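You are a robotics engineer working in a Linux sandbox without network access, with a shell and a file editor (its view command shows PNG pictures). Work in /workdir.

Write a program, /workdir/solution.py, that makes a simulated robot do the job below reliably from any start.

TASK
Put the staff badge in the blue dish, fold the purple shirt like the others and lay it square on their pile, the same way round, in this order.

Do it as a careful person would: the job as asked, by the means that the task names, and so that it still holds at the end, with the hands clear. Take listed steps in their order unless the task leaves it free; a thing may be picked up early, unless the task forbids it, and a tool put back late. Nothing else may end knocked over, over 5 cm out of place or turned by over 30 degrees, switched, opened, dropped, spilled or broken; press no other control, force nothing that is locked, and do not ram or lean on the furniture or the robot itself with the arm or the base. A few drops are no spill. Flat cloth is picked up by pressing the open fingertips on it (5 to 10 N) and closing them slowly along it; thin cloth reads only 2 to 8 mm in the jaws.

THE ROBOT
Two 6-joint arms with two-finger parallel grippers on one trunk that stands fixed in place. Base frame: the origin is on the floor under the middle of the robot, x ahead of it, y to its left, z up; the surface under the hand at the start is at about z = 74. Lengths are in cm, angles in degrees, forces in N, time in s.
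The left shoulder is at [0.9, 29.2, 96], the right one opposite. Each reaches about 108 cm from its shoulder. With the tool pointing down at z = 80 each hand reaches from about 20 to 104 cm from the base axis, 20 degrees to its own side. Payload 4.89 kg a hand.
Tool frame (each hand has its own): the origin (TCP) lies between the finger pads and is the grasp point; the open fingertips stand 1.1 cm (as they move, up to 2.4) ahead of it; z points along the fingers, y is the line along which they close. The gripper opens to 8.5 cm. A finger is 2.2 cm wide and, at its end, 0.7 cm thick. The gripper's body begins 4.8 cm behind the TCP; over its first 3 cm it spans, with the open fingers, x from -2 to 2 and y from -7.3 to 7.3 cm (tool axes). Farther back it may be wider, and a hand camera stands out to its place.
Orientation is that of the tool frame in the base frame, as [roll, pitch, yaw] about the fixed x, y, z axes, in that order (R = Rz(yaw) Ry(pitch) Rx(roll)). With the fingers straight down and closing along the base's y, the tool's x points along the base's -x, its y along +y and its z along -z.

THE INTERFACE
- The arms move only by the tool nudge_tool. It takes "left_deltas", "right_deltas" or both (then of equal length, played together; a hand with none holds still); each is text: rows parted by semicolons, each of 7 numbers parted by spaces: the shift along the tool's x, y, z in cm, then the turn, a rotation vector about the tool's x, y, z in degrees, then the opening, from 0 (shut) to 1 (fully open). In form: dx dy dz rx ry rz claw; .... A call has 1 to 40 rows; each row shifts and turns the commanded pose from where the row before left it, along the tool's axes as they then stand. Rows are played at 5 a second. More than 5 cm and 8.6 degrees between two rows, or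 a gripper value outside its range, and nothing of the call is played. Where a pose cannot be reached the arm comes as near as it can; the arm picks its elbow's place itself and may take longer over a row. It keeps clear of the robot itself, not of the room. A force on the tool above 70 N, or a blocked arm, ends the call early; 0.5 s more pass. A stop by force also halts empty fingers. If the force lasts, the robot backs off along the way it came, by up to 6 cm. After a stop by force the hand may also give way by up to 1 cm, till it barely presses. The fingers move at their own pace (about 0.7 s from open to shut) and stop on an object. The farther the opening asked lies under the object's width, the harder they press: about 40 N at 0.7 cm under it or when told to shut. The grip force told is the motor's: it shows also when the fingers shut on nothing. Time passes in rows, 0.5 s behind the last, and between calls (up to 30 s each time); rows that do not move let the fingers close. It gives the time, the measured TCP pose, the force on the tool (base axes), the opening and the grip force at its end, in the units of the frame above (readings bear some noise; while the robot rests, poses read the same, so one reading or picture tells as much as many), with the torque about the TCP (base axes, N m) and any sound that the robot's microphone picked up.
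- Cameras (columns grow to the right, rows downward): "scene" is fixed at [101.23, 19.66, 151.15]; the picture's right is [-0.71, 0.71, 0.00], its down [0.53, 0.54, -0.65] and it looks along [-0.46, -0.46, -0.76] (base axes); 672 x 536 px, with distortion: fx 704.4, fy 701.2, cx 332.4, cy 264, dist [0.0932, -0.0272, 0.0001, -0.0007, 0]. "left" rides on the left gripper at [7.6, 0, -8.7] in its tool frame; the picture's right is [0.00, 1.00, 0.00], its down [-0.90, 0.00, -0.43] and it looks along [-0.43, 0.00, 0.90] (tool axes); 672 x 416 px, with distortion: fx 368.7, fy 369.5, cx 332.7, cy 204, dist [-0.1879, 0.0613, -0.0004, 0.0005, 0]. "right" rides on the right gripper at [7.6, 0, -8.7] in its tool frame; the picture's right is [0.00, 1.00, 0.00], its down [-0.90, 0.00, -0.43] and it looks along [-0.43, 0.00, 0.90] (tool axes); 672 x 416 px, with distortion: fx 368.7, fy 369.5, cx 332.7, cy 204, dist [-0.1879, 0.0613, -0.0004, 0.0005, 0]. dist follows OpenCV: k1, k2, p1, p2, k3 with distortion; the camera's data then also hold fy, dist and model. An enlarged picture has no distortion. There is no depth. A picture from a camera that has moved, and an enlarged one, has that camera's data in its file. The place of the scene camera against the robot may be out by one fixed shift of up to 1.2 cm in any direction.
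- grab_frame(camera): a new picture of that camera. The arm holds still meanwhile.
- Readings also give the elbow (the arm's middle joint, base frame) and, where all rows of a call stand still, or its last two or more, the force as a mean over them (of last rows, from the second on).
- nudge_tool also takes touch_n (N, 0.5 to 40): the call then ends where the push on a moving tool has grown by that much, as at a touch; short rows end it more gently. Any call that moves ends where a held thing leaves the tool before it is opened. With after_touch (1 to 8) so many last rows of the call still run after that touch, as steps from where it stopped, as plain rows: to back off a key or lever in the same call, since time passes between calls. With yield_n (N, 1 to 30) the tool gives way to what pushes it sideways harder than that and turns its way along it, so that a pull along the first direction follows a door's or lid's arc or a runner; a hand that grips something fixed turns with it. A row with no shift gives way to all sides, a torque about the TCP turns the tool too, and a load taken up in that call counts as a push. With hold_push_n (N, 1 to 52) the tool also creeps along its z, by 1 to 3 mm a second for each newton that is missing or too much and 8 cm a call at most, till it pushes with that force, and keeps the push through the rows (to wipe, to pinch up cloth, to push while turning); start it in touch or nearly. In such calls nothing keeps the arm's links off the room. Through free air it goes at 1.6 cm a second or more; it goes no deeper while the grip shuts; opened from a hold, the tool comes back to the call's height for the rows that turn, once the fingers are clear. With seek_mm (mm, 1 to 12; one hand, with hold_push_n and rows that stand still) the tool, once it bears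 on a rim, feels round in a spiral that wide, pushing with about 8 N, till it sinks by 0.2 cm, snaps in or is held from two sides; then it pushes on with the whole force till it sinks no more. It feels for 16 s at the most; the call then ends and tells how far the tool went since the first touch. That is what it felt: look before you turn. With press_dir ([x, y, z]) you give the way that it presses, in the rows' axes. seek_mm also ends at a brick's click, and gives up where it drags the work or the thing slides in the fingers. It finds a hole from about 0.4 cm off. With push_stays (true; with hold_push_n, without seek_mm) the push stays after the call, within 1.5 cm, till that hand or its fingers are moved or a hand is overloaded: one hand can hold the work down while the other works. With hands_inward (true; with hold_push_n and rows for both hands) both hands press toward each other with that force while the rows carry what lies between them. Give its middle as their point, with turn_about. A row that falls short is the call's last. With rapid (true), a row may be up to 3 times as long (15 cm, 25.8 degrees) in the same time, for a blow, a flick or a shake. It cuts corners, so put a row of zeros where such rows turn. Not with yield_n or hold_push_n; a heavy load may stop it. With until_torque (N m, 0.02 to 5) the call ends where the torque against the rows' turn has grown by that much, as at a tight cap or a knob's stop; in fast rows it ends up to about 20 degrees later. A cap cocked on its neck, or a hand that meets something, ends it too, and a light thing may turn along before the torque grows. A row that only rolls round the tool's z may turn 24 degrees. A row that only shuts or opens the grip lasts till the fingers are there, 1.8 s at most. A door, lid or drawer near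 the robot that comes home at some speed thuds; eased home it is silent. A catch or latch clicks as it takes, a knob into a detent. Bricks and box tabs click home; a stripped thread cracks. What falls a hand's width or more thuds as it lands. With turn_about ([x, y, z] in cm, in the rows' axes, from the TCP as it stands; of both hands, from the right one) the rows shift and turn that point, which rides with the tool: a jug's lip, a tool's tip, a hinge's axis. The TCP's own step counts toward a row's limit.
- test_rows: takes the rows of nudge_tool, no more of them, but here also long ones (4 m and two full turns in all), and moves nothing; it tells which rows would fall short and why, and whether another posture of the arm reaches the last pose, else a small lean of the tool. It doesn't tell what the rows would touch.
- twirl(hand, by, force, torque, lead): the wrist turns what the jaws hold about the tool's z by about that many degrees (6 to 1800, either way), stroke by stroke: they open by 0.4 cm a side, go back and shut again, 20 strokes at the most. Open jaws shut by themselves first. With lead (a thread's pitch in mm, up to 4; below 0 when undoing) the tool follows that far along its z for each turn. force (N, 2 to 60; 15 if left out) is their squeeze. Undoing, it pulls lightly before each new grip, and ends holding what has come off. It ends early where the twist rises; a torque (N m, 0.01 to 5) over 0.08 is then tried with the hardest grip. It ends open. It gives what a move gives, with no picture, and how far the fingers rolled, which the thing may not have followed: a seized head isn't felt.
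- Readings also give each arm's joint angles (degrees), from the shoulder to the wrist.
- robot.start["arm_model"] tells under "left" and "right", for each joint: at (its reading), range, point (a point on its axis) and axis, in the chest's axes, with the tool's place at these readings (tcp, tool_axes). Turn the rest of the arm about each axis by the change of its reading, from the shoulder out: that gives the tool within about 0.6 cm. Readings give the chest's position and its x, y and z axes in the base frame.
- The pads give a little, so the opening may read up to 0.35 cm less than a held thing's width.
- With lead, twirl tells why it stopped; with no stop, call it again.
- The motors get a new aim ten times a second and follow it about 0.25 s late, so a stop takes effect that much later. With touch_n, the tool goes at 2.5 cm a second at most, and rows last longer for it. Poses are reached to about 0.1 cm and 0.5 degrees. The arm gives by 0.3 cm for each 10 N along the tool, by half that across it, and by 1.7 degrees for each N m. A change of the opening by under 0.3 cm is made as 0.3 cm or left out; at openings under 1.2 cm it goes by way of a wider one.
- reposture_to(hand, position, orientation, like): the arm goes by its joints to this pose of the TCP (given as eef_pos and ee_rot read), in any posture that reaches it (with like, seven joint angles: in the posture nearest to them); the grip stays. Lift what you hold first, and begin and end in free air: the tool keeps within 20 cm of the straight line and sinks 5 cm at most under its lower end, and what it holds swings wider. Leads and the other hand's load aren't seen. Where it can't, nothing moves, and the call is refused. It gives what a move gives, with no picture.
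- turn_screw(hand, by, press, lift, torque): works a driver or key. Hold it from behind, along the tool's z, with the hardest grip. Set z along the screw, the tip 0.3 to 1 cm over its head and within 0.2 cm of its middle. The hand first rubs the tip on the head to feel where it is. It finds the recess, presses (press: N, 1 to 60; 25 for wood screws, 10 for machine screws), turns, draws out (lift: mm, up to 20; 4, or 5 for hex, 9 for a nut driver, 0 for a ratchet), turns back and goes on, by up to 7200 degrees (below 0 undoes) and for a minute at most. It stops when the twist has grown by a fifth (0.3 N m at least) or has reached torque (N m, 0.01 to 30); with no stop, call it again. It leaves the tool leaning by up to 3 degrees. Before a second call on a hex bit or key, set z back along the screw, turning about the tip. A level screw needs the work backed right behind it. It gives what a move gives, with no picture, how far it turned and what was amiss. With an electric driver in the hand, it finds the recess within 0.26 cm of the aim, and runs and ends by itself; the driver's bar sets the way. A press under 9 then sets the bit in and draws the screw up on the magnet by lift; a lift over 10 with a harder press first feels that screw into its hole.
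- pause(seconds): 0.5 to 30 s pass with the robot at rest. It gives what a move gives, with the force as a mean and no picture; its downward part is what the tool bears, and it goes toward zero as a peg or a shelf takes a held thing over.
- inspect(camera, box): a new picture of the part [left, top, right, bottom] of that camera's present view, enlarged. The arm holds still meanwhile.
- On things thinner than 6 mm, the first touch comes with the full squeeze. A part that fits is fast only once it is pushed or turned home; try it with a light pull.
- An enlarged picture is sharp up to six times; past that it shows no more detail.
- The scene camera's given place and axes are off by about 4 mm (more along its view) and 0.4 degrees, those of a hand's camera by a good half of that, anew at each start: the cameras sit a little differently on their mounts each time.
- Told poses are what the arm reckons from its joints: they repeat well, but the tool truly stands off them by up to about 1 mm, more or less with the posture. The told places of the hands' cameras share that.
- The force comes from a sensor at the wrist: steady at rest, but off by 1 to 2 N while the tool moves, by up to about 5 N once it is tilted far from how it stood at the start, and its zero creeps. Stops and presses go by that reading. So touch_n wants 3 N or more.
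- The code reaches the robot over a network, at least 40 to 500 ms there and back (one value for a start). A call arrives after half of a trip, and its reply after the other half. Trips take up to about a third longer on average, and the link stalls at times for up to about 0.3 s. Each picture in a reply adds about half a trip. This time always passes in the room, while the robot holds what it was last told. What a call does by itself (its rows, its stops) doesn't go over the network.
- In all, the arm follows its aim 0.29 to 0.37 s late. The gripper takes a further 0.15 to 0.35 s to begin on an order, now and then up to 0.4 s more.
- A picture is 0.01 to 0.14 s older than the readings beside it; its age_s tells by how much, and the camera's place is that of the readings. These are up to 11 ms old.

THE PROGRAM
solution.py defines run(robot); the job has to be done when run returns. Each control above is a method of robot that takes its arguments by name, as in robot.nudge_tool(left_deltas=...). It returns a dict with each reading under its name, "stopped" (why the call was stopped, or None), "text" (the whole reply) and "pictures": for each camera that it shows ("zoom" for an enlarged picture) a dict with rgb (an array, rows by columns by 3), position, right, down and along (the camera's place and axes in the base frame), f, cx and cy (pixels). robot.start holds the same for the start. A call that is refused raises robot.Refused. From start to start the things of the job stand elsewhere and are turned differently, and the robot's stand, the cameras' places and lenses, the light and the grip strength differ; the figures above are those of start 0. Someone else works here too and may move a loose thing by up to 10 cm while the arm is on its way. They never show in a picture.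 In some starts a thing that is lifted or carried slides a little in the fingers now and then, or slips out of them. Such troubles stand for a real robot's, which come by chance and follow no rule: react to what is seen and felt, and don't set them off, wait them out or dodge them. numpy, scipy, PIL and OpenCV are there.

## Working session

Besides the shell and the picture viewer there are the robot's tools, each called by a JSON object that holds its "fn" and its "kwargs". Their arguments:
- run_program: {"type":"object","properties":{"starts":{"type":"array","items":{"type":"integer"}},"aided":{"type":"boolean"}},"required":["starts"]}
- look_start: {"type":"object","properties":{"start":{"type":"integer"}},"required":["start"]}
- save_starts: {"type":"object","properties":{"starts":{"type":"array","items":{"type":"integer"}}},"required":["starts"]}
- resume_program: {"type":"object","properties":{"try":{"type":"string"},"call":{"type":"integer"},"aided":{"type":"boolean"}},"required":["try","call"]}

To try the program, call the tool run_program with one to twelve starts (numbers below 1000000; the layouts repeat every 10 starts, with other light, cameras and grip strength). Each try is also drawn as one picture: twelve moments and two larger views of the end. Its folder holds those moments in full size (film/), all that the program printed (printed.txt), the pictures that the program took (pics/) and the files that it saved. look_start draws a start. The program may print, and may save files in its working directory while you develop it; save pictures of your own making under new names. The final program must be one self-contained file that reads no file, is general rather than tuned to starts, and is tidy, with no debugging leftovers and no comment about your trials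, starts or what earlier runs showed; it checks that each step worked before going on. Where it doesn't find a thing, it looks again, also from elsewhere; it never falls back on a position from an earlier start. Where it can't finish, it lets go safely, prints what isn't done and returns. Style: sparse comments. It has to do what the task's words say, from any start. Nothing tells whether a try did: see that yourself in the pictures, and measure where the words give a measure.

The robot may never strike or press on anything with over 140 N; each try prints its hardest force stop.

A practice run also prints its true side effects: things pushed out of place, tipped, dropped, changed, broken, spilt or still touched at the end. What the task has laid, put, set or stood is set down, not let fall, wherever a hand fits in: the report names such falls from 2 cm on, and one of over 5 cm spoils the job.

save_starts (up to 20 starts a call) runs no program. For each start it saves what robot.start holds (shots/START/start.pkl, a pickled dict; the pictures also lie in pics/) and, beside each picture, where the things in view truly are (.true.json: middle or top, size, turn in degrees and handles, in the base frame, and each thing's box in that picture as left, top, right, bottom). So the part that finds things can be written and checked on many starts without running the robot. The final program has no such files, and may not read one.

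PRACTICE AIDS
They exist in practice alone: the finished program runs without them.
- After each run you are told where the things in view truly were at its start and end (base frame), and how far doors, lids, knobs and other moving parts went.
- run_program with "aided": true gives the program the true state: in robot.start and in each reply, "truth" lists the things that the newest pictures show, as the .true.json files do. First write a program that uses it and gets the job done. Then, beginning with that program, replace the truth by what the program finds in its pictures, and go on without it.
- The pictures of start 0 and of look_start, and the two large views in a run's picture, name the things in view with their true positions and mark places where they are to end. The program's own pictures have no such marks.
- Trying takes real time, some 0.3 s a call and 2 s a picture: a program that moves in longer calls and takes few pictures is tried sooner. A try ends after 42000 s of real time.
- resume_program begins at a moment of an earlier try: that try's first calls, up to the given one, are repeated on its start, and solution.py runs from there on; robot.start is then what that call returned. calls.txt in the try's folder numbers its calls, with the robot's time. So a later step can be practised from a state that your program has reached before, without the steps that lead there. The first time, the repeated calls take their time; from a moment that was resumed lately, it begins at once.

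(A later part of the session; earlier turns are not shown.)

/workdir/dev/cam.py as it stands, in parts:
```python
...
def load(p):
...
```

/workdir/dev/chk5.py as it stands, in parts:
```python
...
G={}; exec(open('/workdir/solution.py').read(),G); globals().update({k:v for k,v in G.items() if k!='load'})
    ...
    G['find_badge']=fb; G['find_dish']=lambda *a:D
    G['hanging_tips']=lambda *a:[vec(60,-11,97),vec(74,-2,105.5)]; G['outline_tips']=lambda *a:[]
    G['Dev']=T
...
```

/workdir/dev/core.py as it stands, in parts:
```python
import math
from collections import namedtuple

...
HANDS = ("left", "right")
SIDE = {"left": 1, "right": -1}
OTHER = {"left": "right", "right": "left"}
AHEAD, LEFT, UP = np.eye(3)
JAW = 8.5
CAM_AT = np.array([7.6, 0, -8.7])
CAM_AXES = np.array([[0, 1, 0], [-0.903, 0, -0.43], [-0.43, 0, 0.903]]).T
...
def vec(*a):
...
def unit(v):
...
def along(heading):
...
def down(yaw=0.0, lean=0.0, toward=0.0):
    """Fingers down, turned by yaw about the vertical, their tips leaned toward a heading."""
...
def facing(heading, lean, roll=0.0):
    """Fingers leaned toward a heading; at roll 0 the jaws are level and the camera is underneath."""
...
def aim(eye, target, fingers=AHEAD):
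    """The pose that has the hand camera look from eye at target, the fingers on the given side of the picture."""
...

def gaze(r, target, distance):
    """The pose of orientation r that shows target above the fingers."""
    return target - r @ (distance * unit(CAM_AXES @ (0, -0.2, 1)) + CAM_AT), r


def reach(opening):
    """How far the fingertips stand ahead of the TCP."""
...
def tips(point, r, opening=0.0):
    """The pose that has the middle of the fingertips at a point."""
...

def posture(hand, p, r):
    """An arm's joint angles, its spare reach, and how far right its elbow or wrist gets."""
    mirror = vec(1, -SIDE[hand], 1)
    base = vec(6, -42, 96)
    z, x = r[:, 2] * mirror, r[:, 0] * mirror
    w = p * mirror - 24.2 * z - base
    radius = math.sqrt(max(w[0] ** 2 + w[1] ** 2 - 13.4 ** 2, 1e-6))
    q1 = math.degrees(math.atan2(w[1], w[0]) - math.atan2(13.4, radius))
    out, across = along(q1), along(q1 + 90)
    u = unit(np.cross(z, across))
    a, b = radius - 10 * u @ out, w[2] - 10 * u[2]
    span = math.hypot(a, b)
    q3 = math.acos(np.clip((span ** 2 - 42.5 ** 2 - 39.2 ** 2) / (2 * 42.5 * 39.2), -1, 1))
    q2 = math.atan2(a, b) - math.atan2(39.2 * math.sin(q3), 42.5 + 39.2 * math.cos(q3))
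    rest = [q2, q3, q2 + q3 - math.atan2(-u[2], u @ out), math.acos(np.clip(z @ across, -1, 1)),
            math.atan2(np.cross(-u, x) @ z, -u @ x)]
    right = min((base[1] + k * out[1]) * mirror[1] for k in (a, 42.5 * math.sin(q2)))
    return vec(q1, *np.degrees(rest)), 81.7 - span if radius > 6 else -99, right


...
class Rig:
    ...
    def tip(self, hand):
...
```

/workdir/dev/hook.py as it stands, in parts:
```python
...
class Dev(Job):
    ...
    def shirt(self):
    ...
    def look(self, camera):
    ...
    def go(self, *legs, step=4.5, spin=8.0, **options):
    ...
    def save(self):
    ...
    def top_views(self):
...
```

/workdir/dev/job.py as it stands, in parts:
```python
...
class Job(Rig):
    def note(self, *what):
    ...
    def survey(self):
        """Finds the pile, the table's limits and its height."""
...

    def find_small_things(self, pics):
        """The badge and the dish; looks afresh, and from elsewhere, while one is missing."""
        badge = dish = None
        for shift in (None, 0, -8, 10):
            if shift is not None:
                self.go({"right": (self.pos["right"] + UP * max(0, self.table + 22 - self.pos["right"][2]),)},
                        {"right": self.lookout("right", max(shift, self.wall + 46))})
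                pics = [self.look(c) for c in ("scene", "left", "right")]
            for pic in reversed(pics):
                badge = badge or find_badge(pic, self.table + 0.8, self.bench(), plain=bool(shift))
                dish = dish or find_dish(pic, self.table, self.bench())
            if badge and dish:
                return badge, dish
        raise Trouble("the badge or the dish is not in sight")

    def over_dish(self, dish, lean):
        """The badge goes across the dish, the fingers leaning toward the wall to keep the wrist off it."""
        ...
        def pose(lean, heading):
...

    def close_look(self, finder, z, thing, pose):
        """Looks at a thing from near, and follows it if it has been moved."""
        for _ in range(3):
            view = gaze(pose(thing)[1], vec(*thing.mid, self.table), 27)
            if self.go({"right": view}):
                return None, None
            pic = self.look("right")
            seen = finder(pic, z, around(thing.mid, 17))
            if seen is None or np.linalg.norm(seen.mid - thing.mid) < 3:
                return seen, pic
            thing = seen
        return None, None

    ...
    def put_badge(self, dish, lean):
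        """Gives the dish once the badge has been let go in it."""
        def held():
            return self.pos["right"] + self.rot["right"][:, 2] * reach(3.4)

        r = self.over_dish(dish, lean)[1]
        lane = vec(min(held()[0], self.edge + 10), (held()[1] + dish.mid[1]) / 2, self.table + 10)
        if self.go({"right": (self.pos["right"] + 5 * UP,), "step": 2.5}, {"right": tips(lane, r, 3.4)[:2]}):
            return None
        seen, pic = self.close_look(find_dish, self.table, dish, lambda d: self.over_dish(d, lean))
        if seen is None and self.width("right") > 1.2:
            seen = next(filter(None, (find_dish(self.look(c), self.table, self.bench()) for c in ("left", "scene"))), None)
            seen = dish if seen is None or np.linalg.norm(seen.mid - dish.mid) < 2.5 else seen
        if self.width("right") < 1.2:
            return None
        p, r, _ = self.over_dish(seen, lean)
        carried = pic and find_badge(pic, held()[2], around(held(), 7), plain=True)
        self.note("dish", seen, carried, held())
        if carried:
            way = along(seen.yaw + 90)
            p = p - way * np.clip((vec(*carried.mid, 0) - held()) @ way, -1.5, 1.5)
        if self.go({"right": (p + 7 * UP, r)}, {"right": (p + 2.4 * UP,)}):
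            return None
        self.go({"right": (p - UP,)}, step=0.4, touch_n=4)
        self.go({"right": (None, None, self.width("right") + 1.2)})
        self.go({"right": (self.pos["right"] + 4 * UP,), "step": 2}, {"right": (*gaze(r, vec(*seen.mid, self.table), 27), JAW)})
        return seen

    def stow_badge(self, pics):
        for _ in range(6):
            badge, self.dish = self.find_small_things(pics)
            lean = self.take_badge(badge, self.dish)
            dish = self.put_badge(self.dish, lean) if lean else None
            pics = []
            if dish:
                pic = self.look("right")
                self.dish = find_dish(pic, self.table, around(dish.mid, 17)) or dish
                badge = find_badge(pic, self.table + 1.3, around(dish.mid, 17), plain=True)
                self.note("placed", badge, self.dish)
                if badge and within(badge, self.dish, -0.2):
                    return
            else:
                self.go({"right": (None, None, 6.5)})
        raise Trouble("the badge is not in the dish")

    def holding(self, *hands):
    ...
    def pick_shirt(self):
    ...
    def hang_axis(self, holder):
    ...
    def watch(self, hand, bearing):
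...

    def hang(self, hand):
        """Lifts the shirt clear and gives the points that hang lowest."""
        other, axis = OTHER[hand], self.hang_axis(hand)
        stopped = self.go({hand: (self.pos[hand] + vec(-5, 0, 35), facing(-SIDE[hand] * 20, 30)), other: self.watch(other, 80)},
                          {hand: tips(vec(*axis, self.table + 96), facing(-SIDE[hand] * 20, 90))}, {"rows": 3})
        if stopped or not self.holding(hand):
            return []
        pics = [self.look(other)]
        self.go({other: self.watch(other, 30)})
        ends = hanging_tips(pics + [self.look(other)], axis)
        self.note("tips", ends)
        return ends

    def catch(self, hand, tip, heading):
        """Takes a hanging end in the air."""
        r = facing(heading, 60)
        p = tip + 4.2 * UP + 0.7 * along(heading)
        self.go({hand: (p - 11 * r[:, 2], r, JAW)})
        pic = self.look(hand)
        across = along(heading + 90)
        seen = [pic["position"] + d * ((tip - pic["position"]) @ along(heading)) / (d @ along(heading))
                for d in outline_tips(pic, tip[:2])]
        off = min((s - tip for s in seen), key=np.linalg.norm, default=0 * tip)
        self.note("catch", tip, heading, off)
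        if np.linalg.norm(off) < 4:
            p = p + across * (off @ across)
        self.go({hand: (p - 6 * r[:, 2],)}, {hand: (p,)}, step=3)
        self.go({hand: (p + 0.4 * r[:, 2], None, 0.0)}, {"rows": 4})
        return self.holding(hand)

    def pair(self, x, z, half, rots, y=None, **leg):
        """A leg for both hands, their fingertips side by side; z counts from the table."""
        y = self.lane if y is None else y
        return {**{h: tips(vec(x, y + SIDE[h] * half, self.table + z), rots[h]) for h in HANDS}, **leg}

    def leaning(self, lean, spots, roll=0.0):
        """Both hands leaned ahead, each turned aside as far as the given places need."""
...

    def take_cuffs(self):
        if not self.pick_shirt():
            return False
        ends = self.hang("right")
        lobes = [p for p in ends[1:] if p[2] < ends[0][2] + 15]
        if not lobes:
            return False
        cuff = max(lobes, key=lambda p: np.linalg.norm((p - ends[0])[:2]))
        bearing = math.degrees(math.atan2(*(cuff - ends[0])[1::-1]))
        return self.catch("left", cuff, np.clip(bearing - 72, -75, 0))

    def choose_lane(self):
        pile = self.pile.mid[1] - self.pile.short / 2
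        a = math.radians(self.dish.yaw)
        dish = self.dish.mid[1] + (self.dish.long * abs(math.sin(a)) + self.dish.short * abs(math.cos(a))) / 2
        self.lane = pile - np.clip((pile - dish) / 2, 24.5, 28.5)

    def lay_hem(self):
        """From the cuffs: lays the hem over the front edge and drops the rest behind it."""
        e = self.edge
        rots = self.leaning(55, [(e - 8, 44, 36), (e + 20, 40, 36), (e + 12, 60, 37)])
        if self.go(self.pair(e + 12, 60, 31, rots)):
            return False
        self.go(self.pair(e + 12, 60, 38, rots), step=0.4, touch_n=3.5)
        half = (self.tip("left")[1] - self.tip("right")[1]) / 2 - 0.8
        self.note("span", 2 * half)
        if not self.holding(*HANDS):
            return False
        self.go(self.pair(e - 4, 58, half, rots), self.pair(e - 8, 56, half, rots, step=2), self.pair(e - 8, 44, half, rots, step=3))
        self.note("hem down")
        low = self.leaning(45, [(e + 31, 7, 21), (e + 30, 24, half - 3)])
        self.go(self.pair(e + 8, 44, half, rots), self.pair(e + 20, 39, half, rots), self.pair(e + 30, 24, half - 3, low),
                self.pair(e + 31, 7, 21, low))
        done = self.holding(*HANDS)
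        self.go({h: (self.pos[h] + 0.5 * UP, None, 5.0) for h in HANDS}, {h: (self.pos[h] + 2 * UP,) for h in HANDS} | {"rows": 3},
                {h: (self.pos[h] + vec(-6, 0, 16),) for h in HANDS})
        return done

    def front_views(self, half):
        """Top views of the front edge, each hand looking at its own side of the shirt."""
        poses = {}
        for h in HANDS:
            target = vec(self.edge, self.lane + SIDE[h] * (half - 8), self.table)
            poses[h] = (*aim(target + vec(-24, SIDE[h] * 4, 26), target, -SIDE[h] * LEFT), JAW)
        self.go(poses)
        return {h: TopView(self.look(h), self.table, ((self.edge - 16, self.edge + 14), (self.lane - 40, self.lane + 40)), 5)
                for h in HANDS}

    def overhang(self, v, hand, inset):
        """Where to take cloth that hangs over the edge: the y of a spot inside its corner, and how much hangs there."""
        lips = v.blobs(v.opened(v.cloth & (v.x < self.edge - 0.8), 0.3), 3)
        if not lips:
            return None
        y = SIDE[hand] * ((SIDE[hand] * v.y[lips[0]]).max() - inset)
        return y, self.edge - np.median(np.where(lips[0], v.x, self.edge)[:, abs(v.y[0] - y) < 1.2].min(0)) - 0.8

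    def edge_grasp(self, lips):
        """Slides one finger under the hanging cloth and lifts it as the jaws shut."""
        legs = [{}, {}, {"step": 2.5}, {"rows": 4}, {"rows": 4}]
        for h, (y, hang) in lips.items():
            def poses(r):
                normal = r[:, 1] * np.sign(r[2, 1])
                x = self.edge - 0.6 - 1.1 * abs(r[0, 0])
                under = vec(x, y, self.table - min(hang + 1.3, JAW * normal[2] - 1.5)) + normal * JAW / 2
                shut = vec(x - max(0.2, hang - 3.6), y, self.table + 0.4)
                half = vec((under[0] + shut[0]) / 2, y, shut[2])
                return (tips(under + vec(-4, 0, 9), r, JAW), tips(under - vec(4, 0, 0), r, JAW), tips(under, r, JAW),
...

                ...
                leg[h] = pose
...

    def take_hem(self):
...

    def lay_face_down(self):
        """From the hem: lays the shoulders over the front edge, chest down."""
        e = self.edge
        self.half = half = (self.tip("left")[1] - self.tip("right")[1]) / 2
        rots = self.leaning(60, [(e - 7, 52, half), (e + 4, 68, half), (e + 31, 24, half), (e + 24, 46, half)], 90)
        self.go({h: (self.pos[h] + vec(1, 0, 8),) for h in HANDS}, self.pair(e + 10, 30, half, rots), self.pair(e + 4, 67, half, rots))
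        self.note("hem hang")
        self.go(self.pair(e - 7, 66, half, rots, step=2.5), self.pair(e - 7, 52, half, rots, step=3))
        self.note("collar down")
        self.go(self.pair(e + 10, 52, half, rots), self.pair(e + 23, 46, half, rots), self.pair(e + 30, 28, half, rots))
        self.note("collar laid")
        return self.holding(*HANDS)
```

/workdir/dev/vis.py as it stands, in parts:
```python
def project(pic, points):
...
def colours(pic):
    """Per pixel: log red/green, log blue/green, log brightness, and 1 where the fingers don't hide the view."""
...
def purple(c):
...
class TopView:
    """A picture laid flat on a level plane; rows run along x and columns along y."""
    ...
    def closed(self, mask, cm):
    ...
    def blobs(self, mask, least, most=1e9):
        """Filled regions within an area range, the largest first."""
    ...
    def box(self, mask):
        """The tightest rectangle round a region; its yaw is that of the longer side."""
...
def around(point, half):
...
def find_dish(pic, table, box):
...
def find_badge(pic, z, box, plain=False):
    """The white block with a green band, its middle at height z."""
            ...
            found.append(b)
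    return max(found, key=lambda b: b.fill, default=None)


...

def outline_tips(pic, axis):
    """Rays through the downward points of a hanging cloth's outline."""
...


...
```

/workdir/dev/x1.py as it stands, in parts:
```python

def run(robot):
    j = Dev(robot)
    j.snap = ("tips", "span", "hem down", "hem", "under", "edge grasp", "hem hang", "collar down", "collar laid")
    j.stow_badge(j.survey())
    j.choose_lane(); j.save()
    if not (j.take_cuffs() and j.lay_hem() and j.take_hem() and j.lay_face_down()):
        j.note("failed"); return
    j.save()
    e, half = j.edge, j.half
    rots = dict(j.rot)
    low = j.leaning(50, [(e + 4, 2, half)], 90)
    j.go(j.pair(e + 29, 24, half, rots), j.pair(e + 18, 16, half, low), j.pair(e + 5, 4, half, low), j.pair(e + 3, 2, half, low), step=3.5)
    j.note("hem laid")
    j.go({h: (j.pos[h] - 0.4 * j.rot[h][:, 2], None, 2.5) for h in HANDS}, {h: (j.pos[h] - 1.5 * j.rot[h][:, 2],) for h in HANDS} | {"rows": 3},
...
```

```bash
cd /workdir/dev; python3 - <<'E'
import re
s=open('vis.py').read()
i=s.index('def outline_tips')
s=s[:i]+'''class SideView:
    """A picture laid on an upright plane through a spot; low is the lower outline of the cloth in it."""

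    def __init__(self, pic, spot, heading=None, heights=(60, 175)):
        self.eye, self.spot = pic["position"], vec(*spot[:2], 0)
        self.across = unit(np.cross(UP, self.spot - self.eye)) if heading is None else along(heading + 90)
        self.s, self.z = np.arange(-32, 32, 0.25), np.arange(*heights, 0.25)
        uv = project(pic, self.spot + self.s[:, None, None] * self.across + self.z[:, None] * UP).astype(np.float32)
        c = cv2.remap(colours(pic), uv[..., 0], uv[..., 1], cv2.INTER_LINEAR)
        self.seen = c[..., 3] > 0.9
        parts, count = ndimage.label(ndimage.binary_opening(purple(c) & self.seen))
        weight = ndimage.sum(np.ones_like(parts) * (self.z - self.z[0]), parts, range(1, count + 2))
        self.cloth = parts == 1 + np.argmax(weight)
        self.low = np.where(self.cloth.any(1), self.z[self.cloth.argmax(1)], np.inf)

    def point(self, i):
        return self.spot + self.s[i] * self.across + self.low[i] * UP

    def ray(self, i):
        return unit(self.point(i) - self.eye)

    def lobe(self, i, rise):
        """The first and last column of the lobe that ends in column i, up to a height above its end."""
        runs, _ = ndimage.label(self.low <= self.low[i] + rise)
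        return np.flatnonzero(runs == runs[i])[[0, -1]]

    def free(self, i):
        """How far up the lobe hangs apart from the rest."""
        return min(self.low[max(i - 22, 0):i + 1].max(), self.low[i:i + 23].max(), self.low[i] + 9) - self.low[i]

    def ends(self):
        """The columns in which the outline points down."""
        found = []
        for i in np.flatnonzero((self.low == ndimage.minimum_filter1d(self.low, 13)) & np.isfinite(self.low)):
            a, b = np.clip(self.lobe(i, 0.3), i - 6, i + 6)
            if self.seen[i, max(self.cloth[i].argmax() - 3, 0)] and all(abs((a + b) // 2 - k) > 7 for k in found):
                found.append((a + b) // 2)
        return found


End = namedtuple("End", "point free heading")


def hanging_ends(pics, axis):
    """The ends of a hanging cloth that several pictures share, the lowest first, each with its clearest view."""
    views = [SideView(p, axis) for p in pics]
    matches = []
    for columns in itertools.product(*(v.ends() + [None] for v in views)):
        used = [(v, i) for v, i in zip(views, columns) if i is not None]
        if len(used) > 1:
            sides = [(np.eye(3) - np.outer(v.ray(i), v.ray(i)), v.eye) for v, i in used]
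            point = np.linalg.solve(sum(m for m, _ in sides), sum(m @ eye for m, eye in sides))
            miss = max(np.linalg.norm(m @ (point - eye)) for m, eye in sides)
            if miss < 0.35 * len(used) + 0.3 and np.linalg.norm(point[:2] - axis) < 20:
                matches.append((miss - 2 * len(used), point, used))
    ends, taken = [], []
    for _, point, used in sorted(matches, key=lambda m: m[0]):
        if not any(u in taken for u in used):
            taken += used
            v, i = max(used, key=lambda u: u[0].free(u[1]))
            ends.append(End(point, v.free(i), math.degrees(math.atan2(*v.ray(i)[1::-1]))))
    return sorted(ends, key=lambda e: e.point[2])
'''
s=s.replace('''    return max(found, key=lambda b: b.fill, default=None)
''','''    return min(found, key=lambda b: abs(b.long / b.short - 1.6) / 4 - b.fill, default=None)


def find_band(pic, point):
    """The middle of the green band on a badge that is held about a point."""
    v = TopView(pic, point[2], around(point, 5), 12)
    bands = v.blobs(v.closed((v.a < -0.2) & (v.b < 0.05), 0.3), 2, 9)
    return vec(*v.box(bands[0]).mid, point[2]) if bands else point
''')
open('vis.py','w').write(s)
s=open('core.py').read()
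s=s.replace('import math\n','import itertools\nimport math\n')
s=s.replace('''def posture(''','''def lag(z, sag=3.0):
    """How much nearer a slack cloth's end is when it is held at a height than when it lies."""
    return math.sqrt(z * z + 2 * sag * z) - sag * math.acosh(1 + z / sag)


def posture(''')
open('core.py','w').write(s)
E
cat > th.py <<'E'
import glob,sys,json,numpy as np
from cam import load
exec(open('core.py').read()+open('vis.py').read())
np.set_printoptions(precision=1,suppress=True)
for st,fs in ((0,(39,41)),(3,(52,54)),(8,(38,40))):
    pics=[dict(load(f'../runs/011_start{st}/pics/{f:03d}_left'),on_hand=True) for f in fs]
    for p in pics:
        v=SideView(p,vec(66,-7)); print([(v.point(i),v.free(i),np.diff(v.lobe(i,3.5))/4) for i in v.ends()])
    print(st,hanging_ends(pics,vec(66,-7)))
for f in ('011_start0/pics/020_right','011_start3/pics/034_right','011_start8/pics/021_right'):
    p=dict(load('../runs/'+f),on_hand=True)
    r=np.column_stack([p['right'],p['down'],p['along']])@CAM_AXES.T
    tcp=p['position']-r@CAM_AT; held=tcp+r[:,2]*reach(3.4)+0.65*UP
    print(held,find_band(p,held), r.T@(find_band(p,held)-held))
E
python3 th.py
```

```text
[(array([ 65.3,  -7.1, 104. ]), np.float64(8.25), array([4.8])), (array([ 73.4,  -5.7, 108.2]), np.float64(4.5), array([4.5]))]
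[(array([ 62.7, -12.9, 102.5]), np.float64(4.5), array([5.]))]
0 [End(point=array([ 66.7, -16.2, 100.7]), free=np.float64(8.25), heading=-81.04179372189559)]
[(array([ 62.6,  -7.6, 103.5]), np.float64(4.25), array([5.5])), (array([ 74.6,  -5.5, 107.5]), np.float64(4.0), array([4.2]))]
[(array([ 62.1, -13.7, 100.8]), np.float64(5.5), array([4.])), (array([ 69. ,  -1.8, 108. ]), np.float64(1.5), array([17.]))]
3 [End(point=array([ 63.1, -14.6, 100.6]), free=np.float64(5.5), heading=-41.44307586693295), End(point=array([ 73.8,  -3.7, 107.4]), free=np.float64(4.0), heading=-66.83943074258569)]
[(array([ 63.5,  -7.4, 104.2]), np.float64(4.75), array([5.5])), (array([ 74.1,  -5.6, 108. ]), np.float64(4.5), array([4.]))]
[(array([ 61.9, -14.1, 101.8]), np.float64(4.75), array([5.])), (array([ 67.4,  -4.6, 108.8]), np.float64(0.5), array([14.5]))]
8 [End(point=array([ 64.4, -16.5, 100.8]), free=np.float64(4.75), heading=-83.8618485556742), End(point=array([ 75.3,  -8.5, 107.1]), free=np.float64(4.5), heading=-67.83054242650682)]
[ 77.9 -38.9  87.5] [ 78.6 -39.4  87.5] [ 0.2 -0.8  0.1]
[ 90.2 -45.6  87.3] [ 91.  -45.7  87.3] [ 0.1 -0.7  0.1]
[ 84.  -51.9  87.3] [ 84.8 -52.2  87.3] [-0.1 -0.9 -0. ]
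```

```bash
cd /workdir/dev; python3 - <<'E'
s=open('job.py').read()
# badge
s=s.replace('''    def find_small_things(''','''    def near(self, point, half=17):
        (x0, x1), ys = around(point, half)
        return (max(x0, self.edge - 0.5), x1), ys

    def find_small_things(''')
s=s.replace('''            view = gaze(pose(thing)[1], vec(*thing.mid, self.table), 27)
            if self.go({"right": view}):''','''            view = gaze(pose(thing)[1], vec(*thing.mid, self.table), 27, rise)
            if self.go({"right": view}):''')
s=s.replace('def close_look(self, finder, z, thing, pose):','def close_look(self, finder, z, thing, pose, rise=0.2):')
s=s.replace('seen = finder(pic, z, around(thing.mid, 17))','seen = finder(pic, z, self.near(thing.mid))')
s=s.replace('lambda d: self.over_dish(d, lean))\n','lambda d: self.over_dish(d, lean), 0.29)\n')
s=s.replace('''        carried = pic and find_badge(pic, held()[2], around(held(), 7), plain=True)
        self.note("dish", seen, carried, held())
        if carried:
            way = along(seen.yaw + 90)
            p = p - way * np.clip((vec(*carried.mid, 0) - held()) @ way, -1.5, 1.5)
''','''        if pic:
            way, top = along(seen.yaw + 90), held() + 0.65 * UP
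            p = p - way * np.clip((find_band(pic, top) - top) @ way, -1.5, 1.5)
        self.note("dish", seen, p)
''')
s=s.replace('find_dish(pic, self.table, around(dish.mid, 17)) or dish','find_dish(pic, self.table, self.near(dish.mid)) or dish')
s=s.replace('self.table + 1.3, around(dish.mid, 17), plain=True)','self.table + 1.3, self.near(dish.mid), plain=True)')
i=s.index('    def hang(self'); j=s.index('    def pair(')
s=s[:i]+'''    def hang(self, hand):
        """Lifts the shirt clear and gives the ends that hang lowest."""
        other, axis = OTHER[hand], self.hang_axis(hand)
        stopped = self.go({hand: (self.pos[hand] + vec(-5, 0, 35), facing(-SIDE[hand] * 20, 30)), other: self.watch(other, 80)},
                          {hand: tips(vec(*axis, self.table + 96), facing(-SIDE[hand] * 20, 90)), other: self.watch(other, 104)},
                          {"rows": 3})
        if stopped or not self.holding(hand):
            return []
        pics = [self.look(other)]
        for bearing in (82, 60):
            self.go({other: self.watch(other, bearing)})
            pics.append(self.look(other))
        ends = hanging_ends(pics, axis)
        self.note("tips", ends)
        return ends

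    def catch(self, hand, end):
        """Takes a hanging end in the air, one finger going between it and the rest."""
        r, across = facing(end.heading, 60), along(end.heading + 90)
        p = end.point + 3.6 * UP + 0.7 * along(end.heading)
        self.go({hand: (p - 11 * r[:, 2] - 8 * along(end.heading), r, JAW)}, {hand: (p - 11 * r[:, 2] - 2 * along(end.heading),)})
        v = SideView(self.look(hand), end.point, end.heading)
        i = min(v.ends(), key=lambda k: np.linalg.norm(v.point(k) - end.point), default=None)
        if i is not None and np.linalg.norm(v.point(i) - end.point) < 4:
            sides = np.clip(v.s[v.lobe(i, 3.0)], v.s[i] - 3.2, v.s[i] + 3.2)
            out = np.sign((end.point[:2] - self.hang_axis(OTHER[hand])) @ across[:2])
            p = p + across * out * max(sides.mean() * out, (sides * out).min() + JAW / 2 - 0.9)
            self.note("catch", v.point(i), sides, p)
        self.go({hand: (p - 7 * r[:, 2],)}, {hand: (p,)}, step=3)
        self.go({hand: (p + 0.4 * r[:, 2], None, 0.0)}, {"rows": 4})
        return self.holding(hand)

'''+s[j:]
i=s.index('    def take_cuffs'); j=s.index('    def choose_lane')
s=s[:i]+'''    def take_cuffs(self):
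        if not self.pick_shirt():
            return False
        ends = self.hang("right")
        lobes = [e for e in ends[1:] if e.point[2] < ends[0].point[2] + 15]
        if not lobes:
            return False
        return self.catch("left", max(lobes, key=lambda e: np.linalg.norm((e.point - ends[0].point)[:2])))

'''+s[j:]
i=s.index('    def lay_hem'); j=s.index('    def edge_grasp')
s=s[:i]+'''    def lay_hem(self):
        """From the cuffs: lays the hem over the front edge and drops the rest behind it."""
        e, length = self.edge, 41.5
        rots = self.leaning(55, [(e - 8, 41, 36), (e + 18, 30, 36), (e + 12, 60, 37)])
        if self.go(self.pair(e + 12, 60, 30, rots)):
            return False
        self.go(self.pair(e + 12, 60, 38, rots), step=0.4, touch_n=3.5)
        half = (self.tip("left")[1] - self.tip("right")[1]) / 2 - 0.8
        self.note("span", 2 * half)
        if not self.holding(*HANDS):
            return False
        self.go(self.pair(e - 4, 58, half, rots), self.pair(e - 8, 56, half, rots, step=2), self.pair(e - 8, length, half, rots, step=3))
        self.note("hem down")
        low = self.leaning(45, [(e + 31, 7, 19), (e + 25, 22, half - 1)])
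        self.go(self.pair(e + 3, length, half, rots), self.pair(e + length - lag(33), 33, half, rots),
                self.pair(e + length - lag(22), 22, half - 1, low), self.pair(e + 29, 7, 19, low), step=3.5)
        done = self.holding(*HANDS)
        self.go({h: (self.pos[h] + 0.5 * UP, None, 5.0) for h in HANDS}, {h: (self.pos[h] + 2 * UP,) for h in HANDS} | {"rows": 3},
                {h: (self.pos[h] + vec(-6, 0, 16),) for h in HANDS})
        return done

    def front_views(self, half):
        """Upright views of what hangs over the front edge, each hand looking at its own side of the shirt."""
        poses = {}
        for h in HANDS:
            target = vec(self.edge, self.lane + SIDE[h] * (half - 8), self.table)
            poses[h] = (*aim(target + vec(-26, SIDE[h] * 4, 22), target, -SIDE[h] * LEFT), JAW)
        self.go(poses)
        spot = vec(self.edge - 1.5, self.lane)
        return {h: SideView(self.look(h), spot, 0, (self.table - 25, self.table)) for h in HANDS}

    def overhang(self, v, hand, inset):
        """Where to take cloth that hangs over the edge: the y of a spot inside its corner, and how much hangs there."""
        lip = v.s[v.low < self.table - 1.0]
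        if len(lip) < 20:
            return None
        s = SIDE[hand] * ((SIDE[hand] * lip).max() - inset)
        return self.lane + s, self.table + 0.6 - np.median(np.minimum(v.low[abs(v.s - s) < 1.2], self.table))

'''+s[j:]
i=s.index('    def lay_face_down')
s=s[:i]+'''    def lay_face_down(self):
        """From the hem: lays the shirt chest down, the collar just over the front edge, and folds the hem onto its back."""
        e, overhang = self.edge, 6.0
        self.half = half = (self.tip("left")[1] - self.tip("right")[1]) / 2
        length = 60.5 - overhang
        fold = e - overhang + 37
        panel = e + length - fold - 1
        rots = self.leaning(60, [(e - 6, length, half), (e + 4, 67, half), (fold + 5, panel, half), (e + 22, 42, half)], 90)
        low = self.leaning(50, [(fold - panel, 2, half), (fold - 8, 14, half)], 90)
        self.go({h: (self.pos[h] + vec(1, 0, 8),) for h in HANDS}, self.pair(e + 10, 30, half, rots), self.pair(e + 4, 67, half, rots))
        self.note("hem hang")
        self.go(self.pair(e - 6, 66, half, rots, step=2.5), self.pair(e - 6, length, half, rots, step=3))
        self.note("collar down")
        self.go(self.pair(e + 4, length, half, rots), *(self.pair(e + length - lag(z, 4), z, half, rots) for z in (46, 36, 26)),
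                self.pair(fold + 4, panel + 1, half, rots), step=3.5)
        self.note("collar laid")
        self.go(*(self.pair(fold - panel + lag(z), z, half, low if z < 16 else rots) for z in (panel - 1, 14, 7, 2)), step=3)
        self.note("hem laid")
        done = self.holding(*HANDS)
        self.go({h: (self.pos[h] - 0.4 * self.rot[h][:, 2], None, 2.5) for h in HANDS},
                {h: (self.pos[h] - 1.5 * self.rot[h][:, 2],) for h in HANDS} | {"rows": 3},
                {h: (self.pos[h] - 6 * self.rot[h][:, 2],) for h in HANDS})
        return done
'''
open('job.py','w').write(s)
s=open('core.py').read()
s=s.replace('def gaze(r, target, distance):','def gaze(r, target, distance, rise=0.2):').replace('(0, -0.2, 1)','(0, -rise, 1)')
open('core.py','w').write(s)
open('x1.py','w').write('''

def run(robot):
    j = Dev(robot)
    j.snap = ("tips", "span", "hem down", "hem", "edge grasp", "hem hang", "collar down", "collar laid", "hem laid")
    j.stow_badge(j.survey())
    j.choose_lane(); j.save()
    if not (j.take_cuffs() and j.lay_hem() and j.take_hem() and j.lay_face_down()):
        j.note("failed"); return
    j.save()
    j.top_views()
    j.note("end")
''')
s=open('chk5.py').read()
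s=s.replace("G['hanging_tips']=lambda *a:[vec(60,-11,97),vec(74,-2,105.5)]; G['outline_tips']=lambda *a:[]","G['hanging_ends']=lambda *a:[End(vec(64,-15,100),5,-80),End(vec(74,-4,107),5,(-68,-92)[n%2])]")
open('chk5.py','w').write(s)
E
cat core.py vis.py job.py hook.py x1.py > ../solution.py; python3 chk5.py
```

```text
0 101 ['#4 t8 r0 badge ((69.8 -3.2) 5.6 3.4 -46.0 1) 30 ']

1 103 ['#4 t9 r0 badge ((70.0 4.0) 5.6 3.4 -5.0 1) 30 ']

2 101 ['#4 t8 r1 badge ((76.8 -7.5) 5.6 3.4 -28.0 1) 30 ']

3 103 ['#4 t9 r1 badge ((76.8 -11.8) 5.6 3.4 -6.0 1) 30 ']

4 103 ['#4 t9 r1 badge ((66.2 -13.0) 5.6 3.4 -9.0 1) 30 ']
    WARN #39 right row 13/14 m -1.5 (42.1 -36.4 89.1) (-0.1 22.6 163.6 236.0 108.7 -90.0) spare 69.6 right -42.0
    WARN #43 right row 0/8 m -0.9 (45.7 -37.8 87.3) (-9.5 33.7 161.7 248.9 96.5 -96.1) spare 68.3 right -45.9
5 103 ['#4 t9 r1 badge ((69.8 -4.0) 5.6 3.4 -6.0 1) 30 ']

6 101 ['#4 t8 r2 badge ((75.8 -9.6) 5.6 3.4 -33.0 1) 30 ']
    WARN #39 right row 14/15 m -2.2 (42.1 -38.5 89.1) (-6.8 24.2 165.5 240.7 103.5 -94.5) spare 70.9 right -44.1
    WARN #43 right row 0/8 m -1.1 (45.6 -40.0 87.3) (-13.1 34.7 162.2 250.8 95.7 -97.0) spare 68.7 right -47.5
7 104 ['#4 t9 r2 badge ((72.7 -4.9) 5.6 3.4 -2.0 1) 30 ']
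    WARN #33 right row 20/21 m -0.7 (75.2 -55.3 135.4) (-18.6 7.4 78.2 140.1 99.3 6.6) spare 18.3 right -56.2
8 102 ['#4 t9 r2 badge ((68.3 -11.7) 5.6 3.4 -20.0 1) 30 ']
    WARN #39 right row 14/15 m -2.1 (42.1 -38.3 89.1) (-6.2 24.1 165.4 240.4 104.0 -94.1) spare 70.8 right -43.9
    WARN #43 right row 0/8 m -1.0 (45.6 -39.8 87.3) (-12.6 34.6 162.1 250.6 96.2 -96.6) spare 68.6 right -47.3
9 104 ['#4 t9 r2 badge ((71.5 -3.0) 5.6 3.4 7.0 1) 30 ']
    WARN #39 right row 13/14 m -1.4 (42.1 -36.1 89.1) (1.0 22.4 163.3 235.2 109.5 -89.3) spare 69.4 right -41.8
    WARN #43 right row 0/8 m -0.8 (45.7 -37.5 87.3) (-8.5 33.5 161.5 248.3 97.3 -95.5) spare 68.2 right -45.4
```

```bash
cd /workdir/dev; sed -i 's/vec(-26, SIDE\[h\] \* 4, 22)/vec(-24, SIDE[h] * 4, 26)/' job.py; cat core.py vis.py job.py hook.py x1.py > ../solution.py; python3 chk5.py | grep WARN
```

```text
    WARN #33 right row 20/21 m -0.7 (75.2 -55.3 135.4) (-18.6 7.4 78.2 140.1 99.3 6.6) spare 18.3 right -56.2
```

{"fn": "run_program", "kwargs": {"starts": [1,2,3,8], "aided": true}}

```text
start 1: the program crashed; ended at 93 s after 51 calls; force stops 0; side effects: none; picture: runs/012_start1/film.png
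truly, at the start (base frame, cm): staff badge middle [70.0, 4.0, 74.8], turned -5.0 degrees; dish top [75.1, -51.5, 74.4], turned -85.0 degrees; purple work shirt middle [84.8, -19.8, 77.7], its own corners (two of the hem, then the upper outer ends) [[75.0, -23.8, 74.2], [84.3, -16.5, 74.3], [75.7, -8.5, 74.1], [80.0, -25.5, 74.1]], the middle of its top edge [95.5, -9.6, 74.2], 14% lying open; blue dish middle [75.1, -51.5, 75.2], turned -85.0 degrees; folded purple shirt middle [79.7, 28.9, 76.9], turned -89.0 degrees; folded purple shirt middle [81.5, 28.2, 74.9], turned -91.0 degrees
truly, at the end (base frame, cm): staff badge middle [70.0, 4.0, 74.8], turned -5.0 degrees; dish top [75.1, -51.5, 74.4], turned -85.0 degrees; purple work shirt middle [84.8, -19.8, 77.7], its own corners (two of the hem, then the upper outer ends) [[75.0, -23.8, 74.2], [84.3, -16.5, 74.3], [75.7, -8.5, 74.1], [80.0, -25.5, 74.1]], the middle of its top edge [95.5, -9.6, 74.2], 14% lying open; folded purple shirt middle [79.7, 28.9, 76.9], turned -89.0 degrees; folded purple shirt middle [81.5, 28.2, 74.9], turned -91.0 degrees
#7 t12 r36 survey 74.0 60.3 -58.8 76.8 ((79.5 28.8) 36.0 28.8 0.0 0.9) (84.7 -19.8) || l (71.5 28.5 117.5) w8.51 F(-0.3 0.2 0.0) | r (60.4 -20.9 126.9) w8.51 F(0.2 -0.5 0.0)
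Traceback (most recent call last):
  File "solution.py", line 845, in run
    j.stow_badge(j.survey())
    ~~~~~~~~~~~~^^^^^^^^^^^^
  File "solution.py", line 601, in stow_badge
    raise Trouble("the badge is not in the dish")
<run_path>.Trouble: the badge is not in the dish

start 2: the program ran to its end; ended at 94 s after 52 calls; force stops 0; side effects: none; picture: runs/012_start2/film.png
truly, at the start (base frame, cm): staff badge middle [76.8, -7.5, 74.8], turned -28.0 degrees; dish top [82.4, -46.5, 74.4], turned -69.0 degrees; purple work shirt middle [89.8, -24.8, 77.7], its own corners (two of the hem, then the upper outer ends) [[80.0, -28.8, 74.2], [89.3, -21.5, 74.3], [80.7, -13.5, 74.1], [85.0, -30.5, 74.1]], the middle of its top edge [100.5, -14.6, 74.2], 14% lying open; blue dish middle [82.4, -46.5, 75.2], turned -69.0 degrees; folded purple shirt middle [84.7, 23.9, 76.9], turned -89.0 degrees; folded purple shirt middle [86.5, 23.2, 74.9], turned -91.0 degrees
truly, at the end (base frame, cm): staff badge middle [82.8, -46.5, 75.2], turned -69.0 degrees; dish top [82.4, -46.5, 74.4], turned -69.0 degrees; purple work shirt middle [86.8, -16.4, 74.5], its own corners (two of the hem, then the upper outer ends) [[64.5, 5.2, 65.3], [63.7, -38.6, 64.7], [92.6, -32.1, 74.9], [87.8, 5.9, 76.4]], the middle of its top edge [88.3, -16.0, 74.6], 53% lying open; blue dish middle [82.4, -46.5, 75.2], turned -69.0 degrees; folded purple shirt middle [84.7, 23.9, 76.9], turned -89.0 degrees; folded purple shirt middle [86.5, 23.2, 74.9], turned -91.0 degrees
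ght row 0/8 m -3.0 (61.5 -43.2 110.5) (-15.3 6.2 89.1 95.9 89.8 -15.3) spare 23.4 right -53.5
#7 t12 r36 survey 74.1 65.3 -64.3 76.8 ((84.8 23.9) 35.8 29.0 0.0 0.9) (90.0 -25.1) || l (76.8 23.7 117.5) w8.53 F(0.4 -0.1 -0.6) | r (60.4 -21.0 126.9) w8.53 F(-0.2 0.3 0.3)
#10 t18 r52 badge ((76.9 -7.2) 5.8 3.5 -28.8 1.0) 30 || l (76.8 23.7 117.5) w8.53 F(0.6 0.4 0.2) | r (69.3 -3.8 87.2) w6.61 F(-1.3 -0.4 0.9)
#16 t27 r73 dish ((82.8 -46.3) 12.2 9.3 20.2 1.0) (82.4 -45.4 77.4) || l (76.8 23.7 117.5) w8.53 F(0.4 0.5 -0.5) | r (78.8 -37.1 86.0) w3.39 F(-0.3 0.3 -0.3)
#21 t35 r96 placed ((83.2 -46.4) 5.6 3.4 -69.0 1.0) ((82.8 -46.3) 12.2 9.3 20.2 1.0) || l (76.8 23.7 117.5) w8.53 F(0.9 0.2 0.3) | r (79.6 -37.7 87.8) w8.53 F(-0.4 -0.3 -0.4)
#23 t39 r105 lobes ((84.3 -16.0)) (83.5 -14.9) || l (76.8 23.7 117.5) w8.53 F(0.5 0.6 -0.4) | r (78.3 -17.0 113.8) w8.53 F(0.6 0.3 -0.1)
#33 t59 r670 tips (((63.8 -14.6 100.5) 6.2 -104.3) ((76.0 -7.1 107.0) 5.5 -88.8)) || l (53.2 15.2 118.8) w8.53 F(1.4 3.9 1.3) | r (66.5 -6.9 170.0) w0.41 F(-1.6 -0.1 -1.3)
    true own ((64.1 -14.6 100.3) (73.3 -3.5 121.5) (66.4 -6.1 166.5) (75.0 -3.7 109.2)) neck (60.7 -1.3 141.8) top 172.6
#36 t62 r759 catch (75.0 -7.1 106.8) (-2.8 0.2) (76.6 -7.8 110.6) || l (75.7 2.9 115.5) w8.53 F(2.9 5.5 -0.3) | r (66.5 -6.9 170.0) w0.41 F(-1.8 -0.1 -1.0)
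#40 t72 r1081 span 63.2 || l (77.3 17.1 134.1) w0.23 F(-0.4 -3.5 1.9) | r (77.2 -47.7 134.2) w0.41 F(-2.0 3.2 -0.4)
    true own ((78.5 5.1 87.6) (77.5 -38.8 87.0) (75.9 -46.5 131.0) (73.1 17.4 134.3)) neck (74.0 -15.9 126.8) top 138.8
#42 t75 r1183 hem down || l (57.2 16.4 115.5) w0.23 F(-0.8 -1.4 2.0) | r (57.3 -46.9 115.7) w0.41 F(-2.0 1.4 0.1)
    true own ((57.3 5.0 68.3) (56.8 -38.9 67.9) (55.9 -45.8 112.5) (53.0 16.6 115.8)) neck (53.6 -15.9 106.9) top 120.0
#48 t87 r1484 hem {left:(3.2 9.1), right:(-36.5 9.3)} || l (49.2 -0.1 91.4) w8.53 F(-0.4 -0.9 2.2) | r (49.3 -30.4 91.4) w8.29 F(-1.5 0.0 0.4)
    true own ((64.5 5.2 65.3) (63.7 -38.6 64.7) (92.6 -32.1 74.9) (87.8 5.9 76.4)) neck (88.3 -16.0 74.6) top 80.9
#50 t91 r1519 under || l (66.0 3.1 71.7) w8.53 F(-0.3 1.4 2.7) | r (66.0 -37.2 71.7) w8.29 F(-1.7 -0.6 0.9)
#51 t94 r1583 edge grasp || l (59.2 3.2 74.5) w0.00 F(0.8 1.0 2.8) | r (58.6 -36.5 74.4) w0.00 F(-1.7 -0.3 0.6)
    true own ((64.5 5.2 65.3) (63.7 -38.6 64.7) (92.6 -32.1 74.9) (87.8 5.9 76.4)) neck (88.3 -16.0 74.6) top 80.8
#52 t94 r1585 failed || l (59.2 3.2 74.5) w0.00 F(0.8 1.0 2.8) | r (58.6 -36.5 74.4) w0.00 F(-1.7 -0.3 0.6)

start 3: the program ran to its end; ended at 94 s after 52 calls; force stops 0; side effects: none; picture: runs/012_start3/film.png
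truly, at the start (base frame, cm): staff badge middle [76.8, -11.8, 74.8], turned -6.0 degrees; dish top [90.5, -54.2, 74.4], turned -88.0 degrees; purple work shirt middle [89.8, -34.8, 77.7], its own corners (two of the hem, then the upper outer ends) [[80.0, -38.8, 74.2], [89.3, -31.5, 74.3], [80.7, -23.5, 74.1], [85.0, -40.5, 74.1]], the middle of its top edge [100.5, -24.6, 74.2], 14% lying open
truly, at the end (base frame, cm): staff badge middle [90.2, -54.3, 75.2], turned -88.0 degrees; dish top [90.5, -54.2, 74.4], turned -88.0 degrees; purple work shirt middle [85.2, -27.3, 74.5], its own corners (two of the hem, then the upper outer ends) [[65.0, -6.6, 62.5], [64.0, -50.6, 63.3], [91.0, -42.6, 75.4], [87.9, -6.8, 77.1]], the middle of its top edge [87.4, -27.6, 74.7], 48% lying open; blue dish middle [90.5, -54.2, 75.2], turned -88.0 degrees; folded purple shirt middle [84.7, 13.9, 76.9], turned -89.0 degrees; folded purple shirt middle [86.5, 13.2, 74.9], turned -91.0 degrees
11.5 (54.8 -55.7 107.9) (-31.1 0.0 99.5 99.9 89.8 -31.0) spare 28.9 right -62.0
#7 t13 r36 survey 74.0 64.9 -73.3 77.2 ((83.7 14.0) 35.2 28.6 1.9 0.9) (89.8 -34.5) || l (74.2 14.1 117.7) w8.47 F(-0.4 -0.2 -1.2) | r (60.4 -21.0 126.9) w8.51 F(0.4 0.4 0.1)
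#10 t19 r50 badge ((76.6 -11.9) 5.8 3.5 -5.9 1.0) 30 || l (74.2 14.1 117.7) w8.47 F(0.4 -0.4 -0.5) | r (68.2 -10.6 87.1) w6.59 F(-1.3 2.6 1.8)
#16 t30 r90 dish ((90.1 -54.2) 12.0 9.2 2.3 1.0) (90.1 -53.0 77.3) || l (74.2 14.1 117.8) w8.47 F(0.0 0.1 -0.5) | r (89.8 -43.6 86.0) w3.40 F(-1.1 1.1 0.1)
#21 t38 r258 placed ((89.9 -54.3) 5.6 3.5 -88.7 1.0) ((90.2 -54.2) 12.0 9.1 2.3 1.0) || l (74.2 14.1 117.8) w8.47 F(-0.1 0.1 0.2) | r (89.8 -45.2 87.7) w8.47 F(-0.7 0.2 -0.3)
#23 t42 r271 lobes ((84.3 -25.5)) (83.6 -24.5) || l (74.2 14.1 117.7) w8.47 F(0.1 -1.1 -0.5) | r (79.5 -26.5 113.6) w8.47 F(0.2 -0.3 -0.3)
#33 t60 r750 tips (((66.1 -19.3 99.7) 9.0 -99.8) ((75.8 -10.8 107.9) 7.0 -88.8)) || l (53.1 15.2 118.6) w8.47 F(-1.8 -1.3 -1.6) | r (66.4 -7.0 169.9) w0.47 F(-3.3 6.0 4.1)
    true own ((65.9 -15.8 100.9) (73.8 -4.4 122.4) (65.7 -6.3 166.5) (74.3 -5.6 110.8)) neck (62.3 -2.3 143.8) top 172.9
#36 t63 r878 catch (74.0 -10.8 107.5) (-4.0 0.0) (75.1 -11.5 111.5) || l (75.5 -0.9 116.4) w8.47 F(-1.7 -1.6 -2.1) | r (66.3 -7.1 169.9) w0.47 F(-4.2 5.9 5.0)
#40 t73 r1208 span 62.3 || l (76.9 7.2 134.0) w0.29 F(-0.8 -5.1 -0.5) | r (76.9 -56.8 133.9) w0.47 F(-2.6 7.9 2.7)
    true own ((78.3 -6.3 86.6) (77.4 -50.6 86.5) (75.0 -55.2 131.2) (74.1 7.1 134.8)) neck (73.9 -27.7 127.7) top 138.5
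#42 t76 r1342 hem down || l (56.9 6.3 115.5) w0.25 F(-0.9 -2.6 0.2) | r (56.8 -55.9 115.6) w0.47 F(-2.7 5.0 3.9)
    true own ((56.8 -6.4 67.4) (56.3 -50.7 67.7) (55.0 -54.3 113.0) (54.1 6.2 116.3)) neck (54.3 -27.7 107.6) top 119.8
#48 t87 r1625 hem {left:(-8.1 11.6), right:(-48.4 11.8)} || l (48.9 -9.8 91.3) w8.28 F(0.8 -0.7 1.1) | r (48.8 -40.0 91.6) w8.51 F(-1.5 3.6 2.8)
    true own ((65.0 -6.6 62.5) (64.0 -50.6 63.3) (91.0 -42.6 75.4) (88.0 -6.8 77.1)) neck (87.4 -27.6 74.7) top 81.6
#50 t91 r1655 under || l (65.6 -8.2 71.4) w8.28 F(-1.4 -1.0 0.7) | r (66.4 -48.8 71.9) w8.51 F(-2.7 3.6 4.4)
#51 t94 r1703 edge grasp || l (56.3 -8.1 74.4) w0.00 F(-0.8 -0.9 1.1) | r (56.0 -48.3 74.4) w0.00 F(-1.7 4.7 4.0)
    true own ((65.0 -6.6 62.5) (64.0 -50.6 63.3) (91.0 -42.6 75.4) (87.9 -6.8 77.1)) neck (87.4 -27.6 74.7) top 81.6
#52 t94 r1705 failed || l (56.3 -8.1 74.4) w0.00 F(-0.8 -0.9 1.1) | r (56.0 -48.3 74.4) w0.00 F(-1.7 4.7 4.0)

start 8: the program ran to its end; ended at 104 s after 52 calls; force stops 0; side effects: none; picture: runs/012_start8/film.png
truly, at the start (base frame, cm): staff badge middle [68.3, -11.7, 74.8], turned -20.0 degrees; dish top [80.0, -58.9, 74.4], turned -119.0 degrees; purple work shirt middle [84.8, -29.8, 77.7], its own corners (two of the hem, then the upper outer ends) [[75.0, -33.8, 74.2], [84.3, -26.5, 74.3], [75.7, -18.5, 74.1], [80.0, -35.5, 74.1]], the middle of its top edge [95.5, -19.6, 74.2], 14% lying open; folded purple shirt middle [79.7, 18.9, 76.9], turned -89.0 degrees; folded purple shirt middle [81.5, 18.2, 74.9], turned -91.0 degrees
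truly, at the end (base frame, cm): staff badge middle [79.9, -59.1, 75.2], turned -119.0 degrees; dish top [80.0, -58.9, 74.4], turned -119.0 degrees; purple work shirt middle [81.5, -25.4, 74.5], its own corners (two of the hem, then the upper outer ends) [[59.8, -3.0, 65.1], [58.6, -47.2, 64.8], [87.2, -39.4, 75.7], [89.6, -15.4, 79.5]], the middle of its top edge [81.7, -24.7, 74.6], 53% lying open; blue dish middle [80.0, -58.9, 75.2], turned -119.0 degrees; folded purple shirt middle [79.7, 18.9, 76.9], turned -89.0 degrees; folded purple shirt middle [81.5, 18.2, 74.9], turned -91.0 degrees
/9 m -4.7 (45.0 -48.5 111.8) (-29.5 -16.8 107.9 91.6 89.8 -29.5) spare 33.5 right -55.2
#7 t14 r36 survey 74.0 60.1 -69.0 77.2 ((79.2 18.8) 35.5 28.5 0.0 0.9) (84.7 -29.7) || l (71.8 19.0 117.4) w8.53 F(0.1 0.1 -1.4) | r (60.4 -21.0 126.9) w8.53 F(0.2 -0.1 0.0)
#10 t21 r52 badge ((68.6 -11.6) 6.0 3.5 -20.0 1.0) 30 || l (71.8 19.0 117.4) w8.53 F(-0.5 0.3 0.0) | r (59.8 -8.8 87.1) w6.63 F(1.1 -1.5 -1.6)
#16 t34 r93 dish ((79.8 -59.2) 12.4 9.5 -29.1 1.0) (80.3 -58.4 77.3) || l (71.8 19.1 117.4) w8.53 F(-0.4 1.4 0.9) | r (85.1 -50.2 85.9) w3.41 F(-0.4 0.4 0.7)
#21 t42 r121 placed ((79.7 -59.4) 5.8 3.5 61.2 1.0) ((79.9 -59.2) 12.3 9.4 -29.1 1.0) || l (71.7 19.0 117.4) w8.53 F(0.1 0.8 0.3) | r (84.1 -51.3 87.7) w8.53 F(-0.6 -0.3 0.3)
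#23 t46 r132 lobes ((79.0 -20.7)) (78.3 -19.6) || l (71.7 19.0 117.4) w8.53 F(-0.5 0.5 0.2) | r (74.5 -21.7 113.7) w8.53 F(0.3 -0.2 1.0)
#33 t67 r706 tips (((62.8 -16.3 100.5) 6.8 -104.5) ((73.5 -4.8 106.8) 6.0 -70.8)) || l (53.2 15.3 118.6) w8.53 F(3.5 0.0 1.5) | r (65.7 -7.1 169.8) w0.44 F(2.3 -4.5 -7.0)
    true own ((63.1 -15.4 100.5) (66.6 0.7 122.2) (65.6 -6.8 166.5) (72.0 -1.1 109.4)) neck (60.1 -5.4 141.9) top 172.4
#36 t70 r784 catch (73.0 -4.9 106.5) (-2.0 0.8) (75.0 -5.0 110.4) || l (70.1 4.4 115.4) w8.53 F(2.4 0.9 1.4) | r (65.7 -7.2 169.8) w0.44 F(1.9 -4.4 -6.5)
#40 t81 r1169 span 62.8 || l (72.2 8.5 134.0) w0.29 F(2.1 -3.6 1.3) | r (72.4 -55.9 134.1) w0.44 F(1.6 0.7 -3.5)
    true own ((73.2 -2.4 88.7) (73.0 -46.7 87.6) (71.1 -54.7 131.2) (67.3 8.8 135.7)) neck (68.0 -25.1 127.2) top 139.3
#42 t85 r1303 hem down || l (52.1 7.5 115.5) w0.29 F(1.5 -2.0 2.4) | r (52.2 -55.0 115.4) w0.44 F(1.9 -1.1 -3.3)
    true own ((51.7 -2.3 69.5) (52.0 -46.8 68.5) (50.8 -53.8 112.6) (47.2 7.9 117.2)) neck (47.7 -25.1 107.0) top 120.8
#48 t96 r1627 hem {left:(-5.0 9.6), right:(-45.5 9.6)} || l (44.1 -8.8 91.4) w8.53 F(0.2 -1.3 1.7) | r (44.6 -39.0 91.5) w8.27 F(1.6 -2.4 -2.1)
    true own ((59.7 -3.0 65.1) (58.6 -47.2 64.8) (87.2 -39.4 75.7) (89.6 -15.4 79.5)) neck (81.7 -24.7 74.6) top 80.9
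#50 t101 r1645 under || l (60.9 -5.0 71.4) w8.53 F(1.4 -0.6 3.3) | r (61.5 -46.3 71.9) w8.27 F(1.4 -3.5 -2.9)
#51 t104 r1699 edge grasp || l (53.6 -5.0 74.4) w0.00 F(2.6 0.2 2.6) | r (53.3 -45.5 74.5) w0.00 F(1.9 -2.9 -3.4)
    true own ((59.8 -3.0 65.1) (58.6 -47.2 64.8) (87.2 -39.4 75.7) (89.6 -15.4 79.5)) neck (81.7 -24.7 74.6) top 80.9
#52 t104 r1702 failed || l (53.6 -5.0 74.4) w0.00 F(2.6 0.2 2.6) | r (53.3 -45.5 74.5) w0.00 F(1.9 -2.9 -3.4)
```

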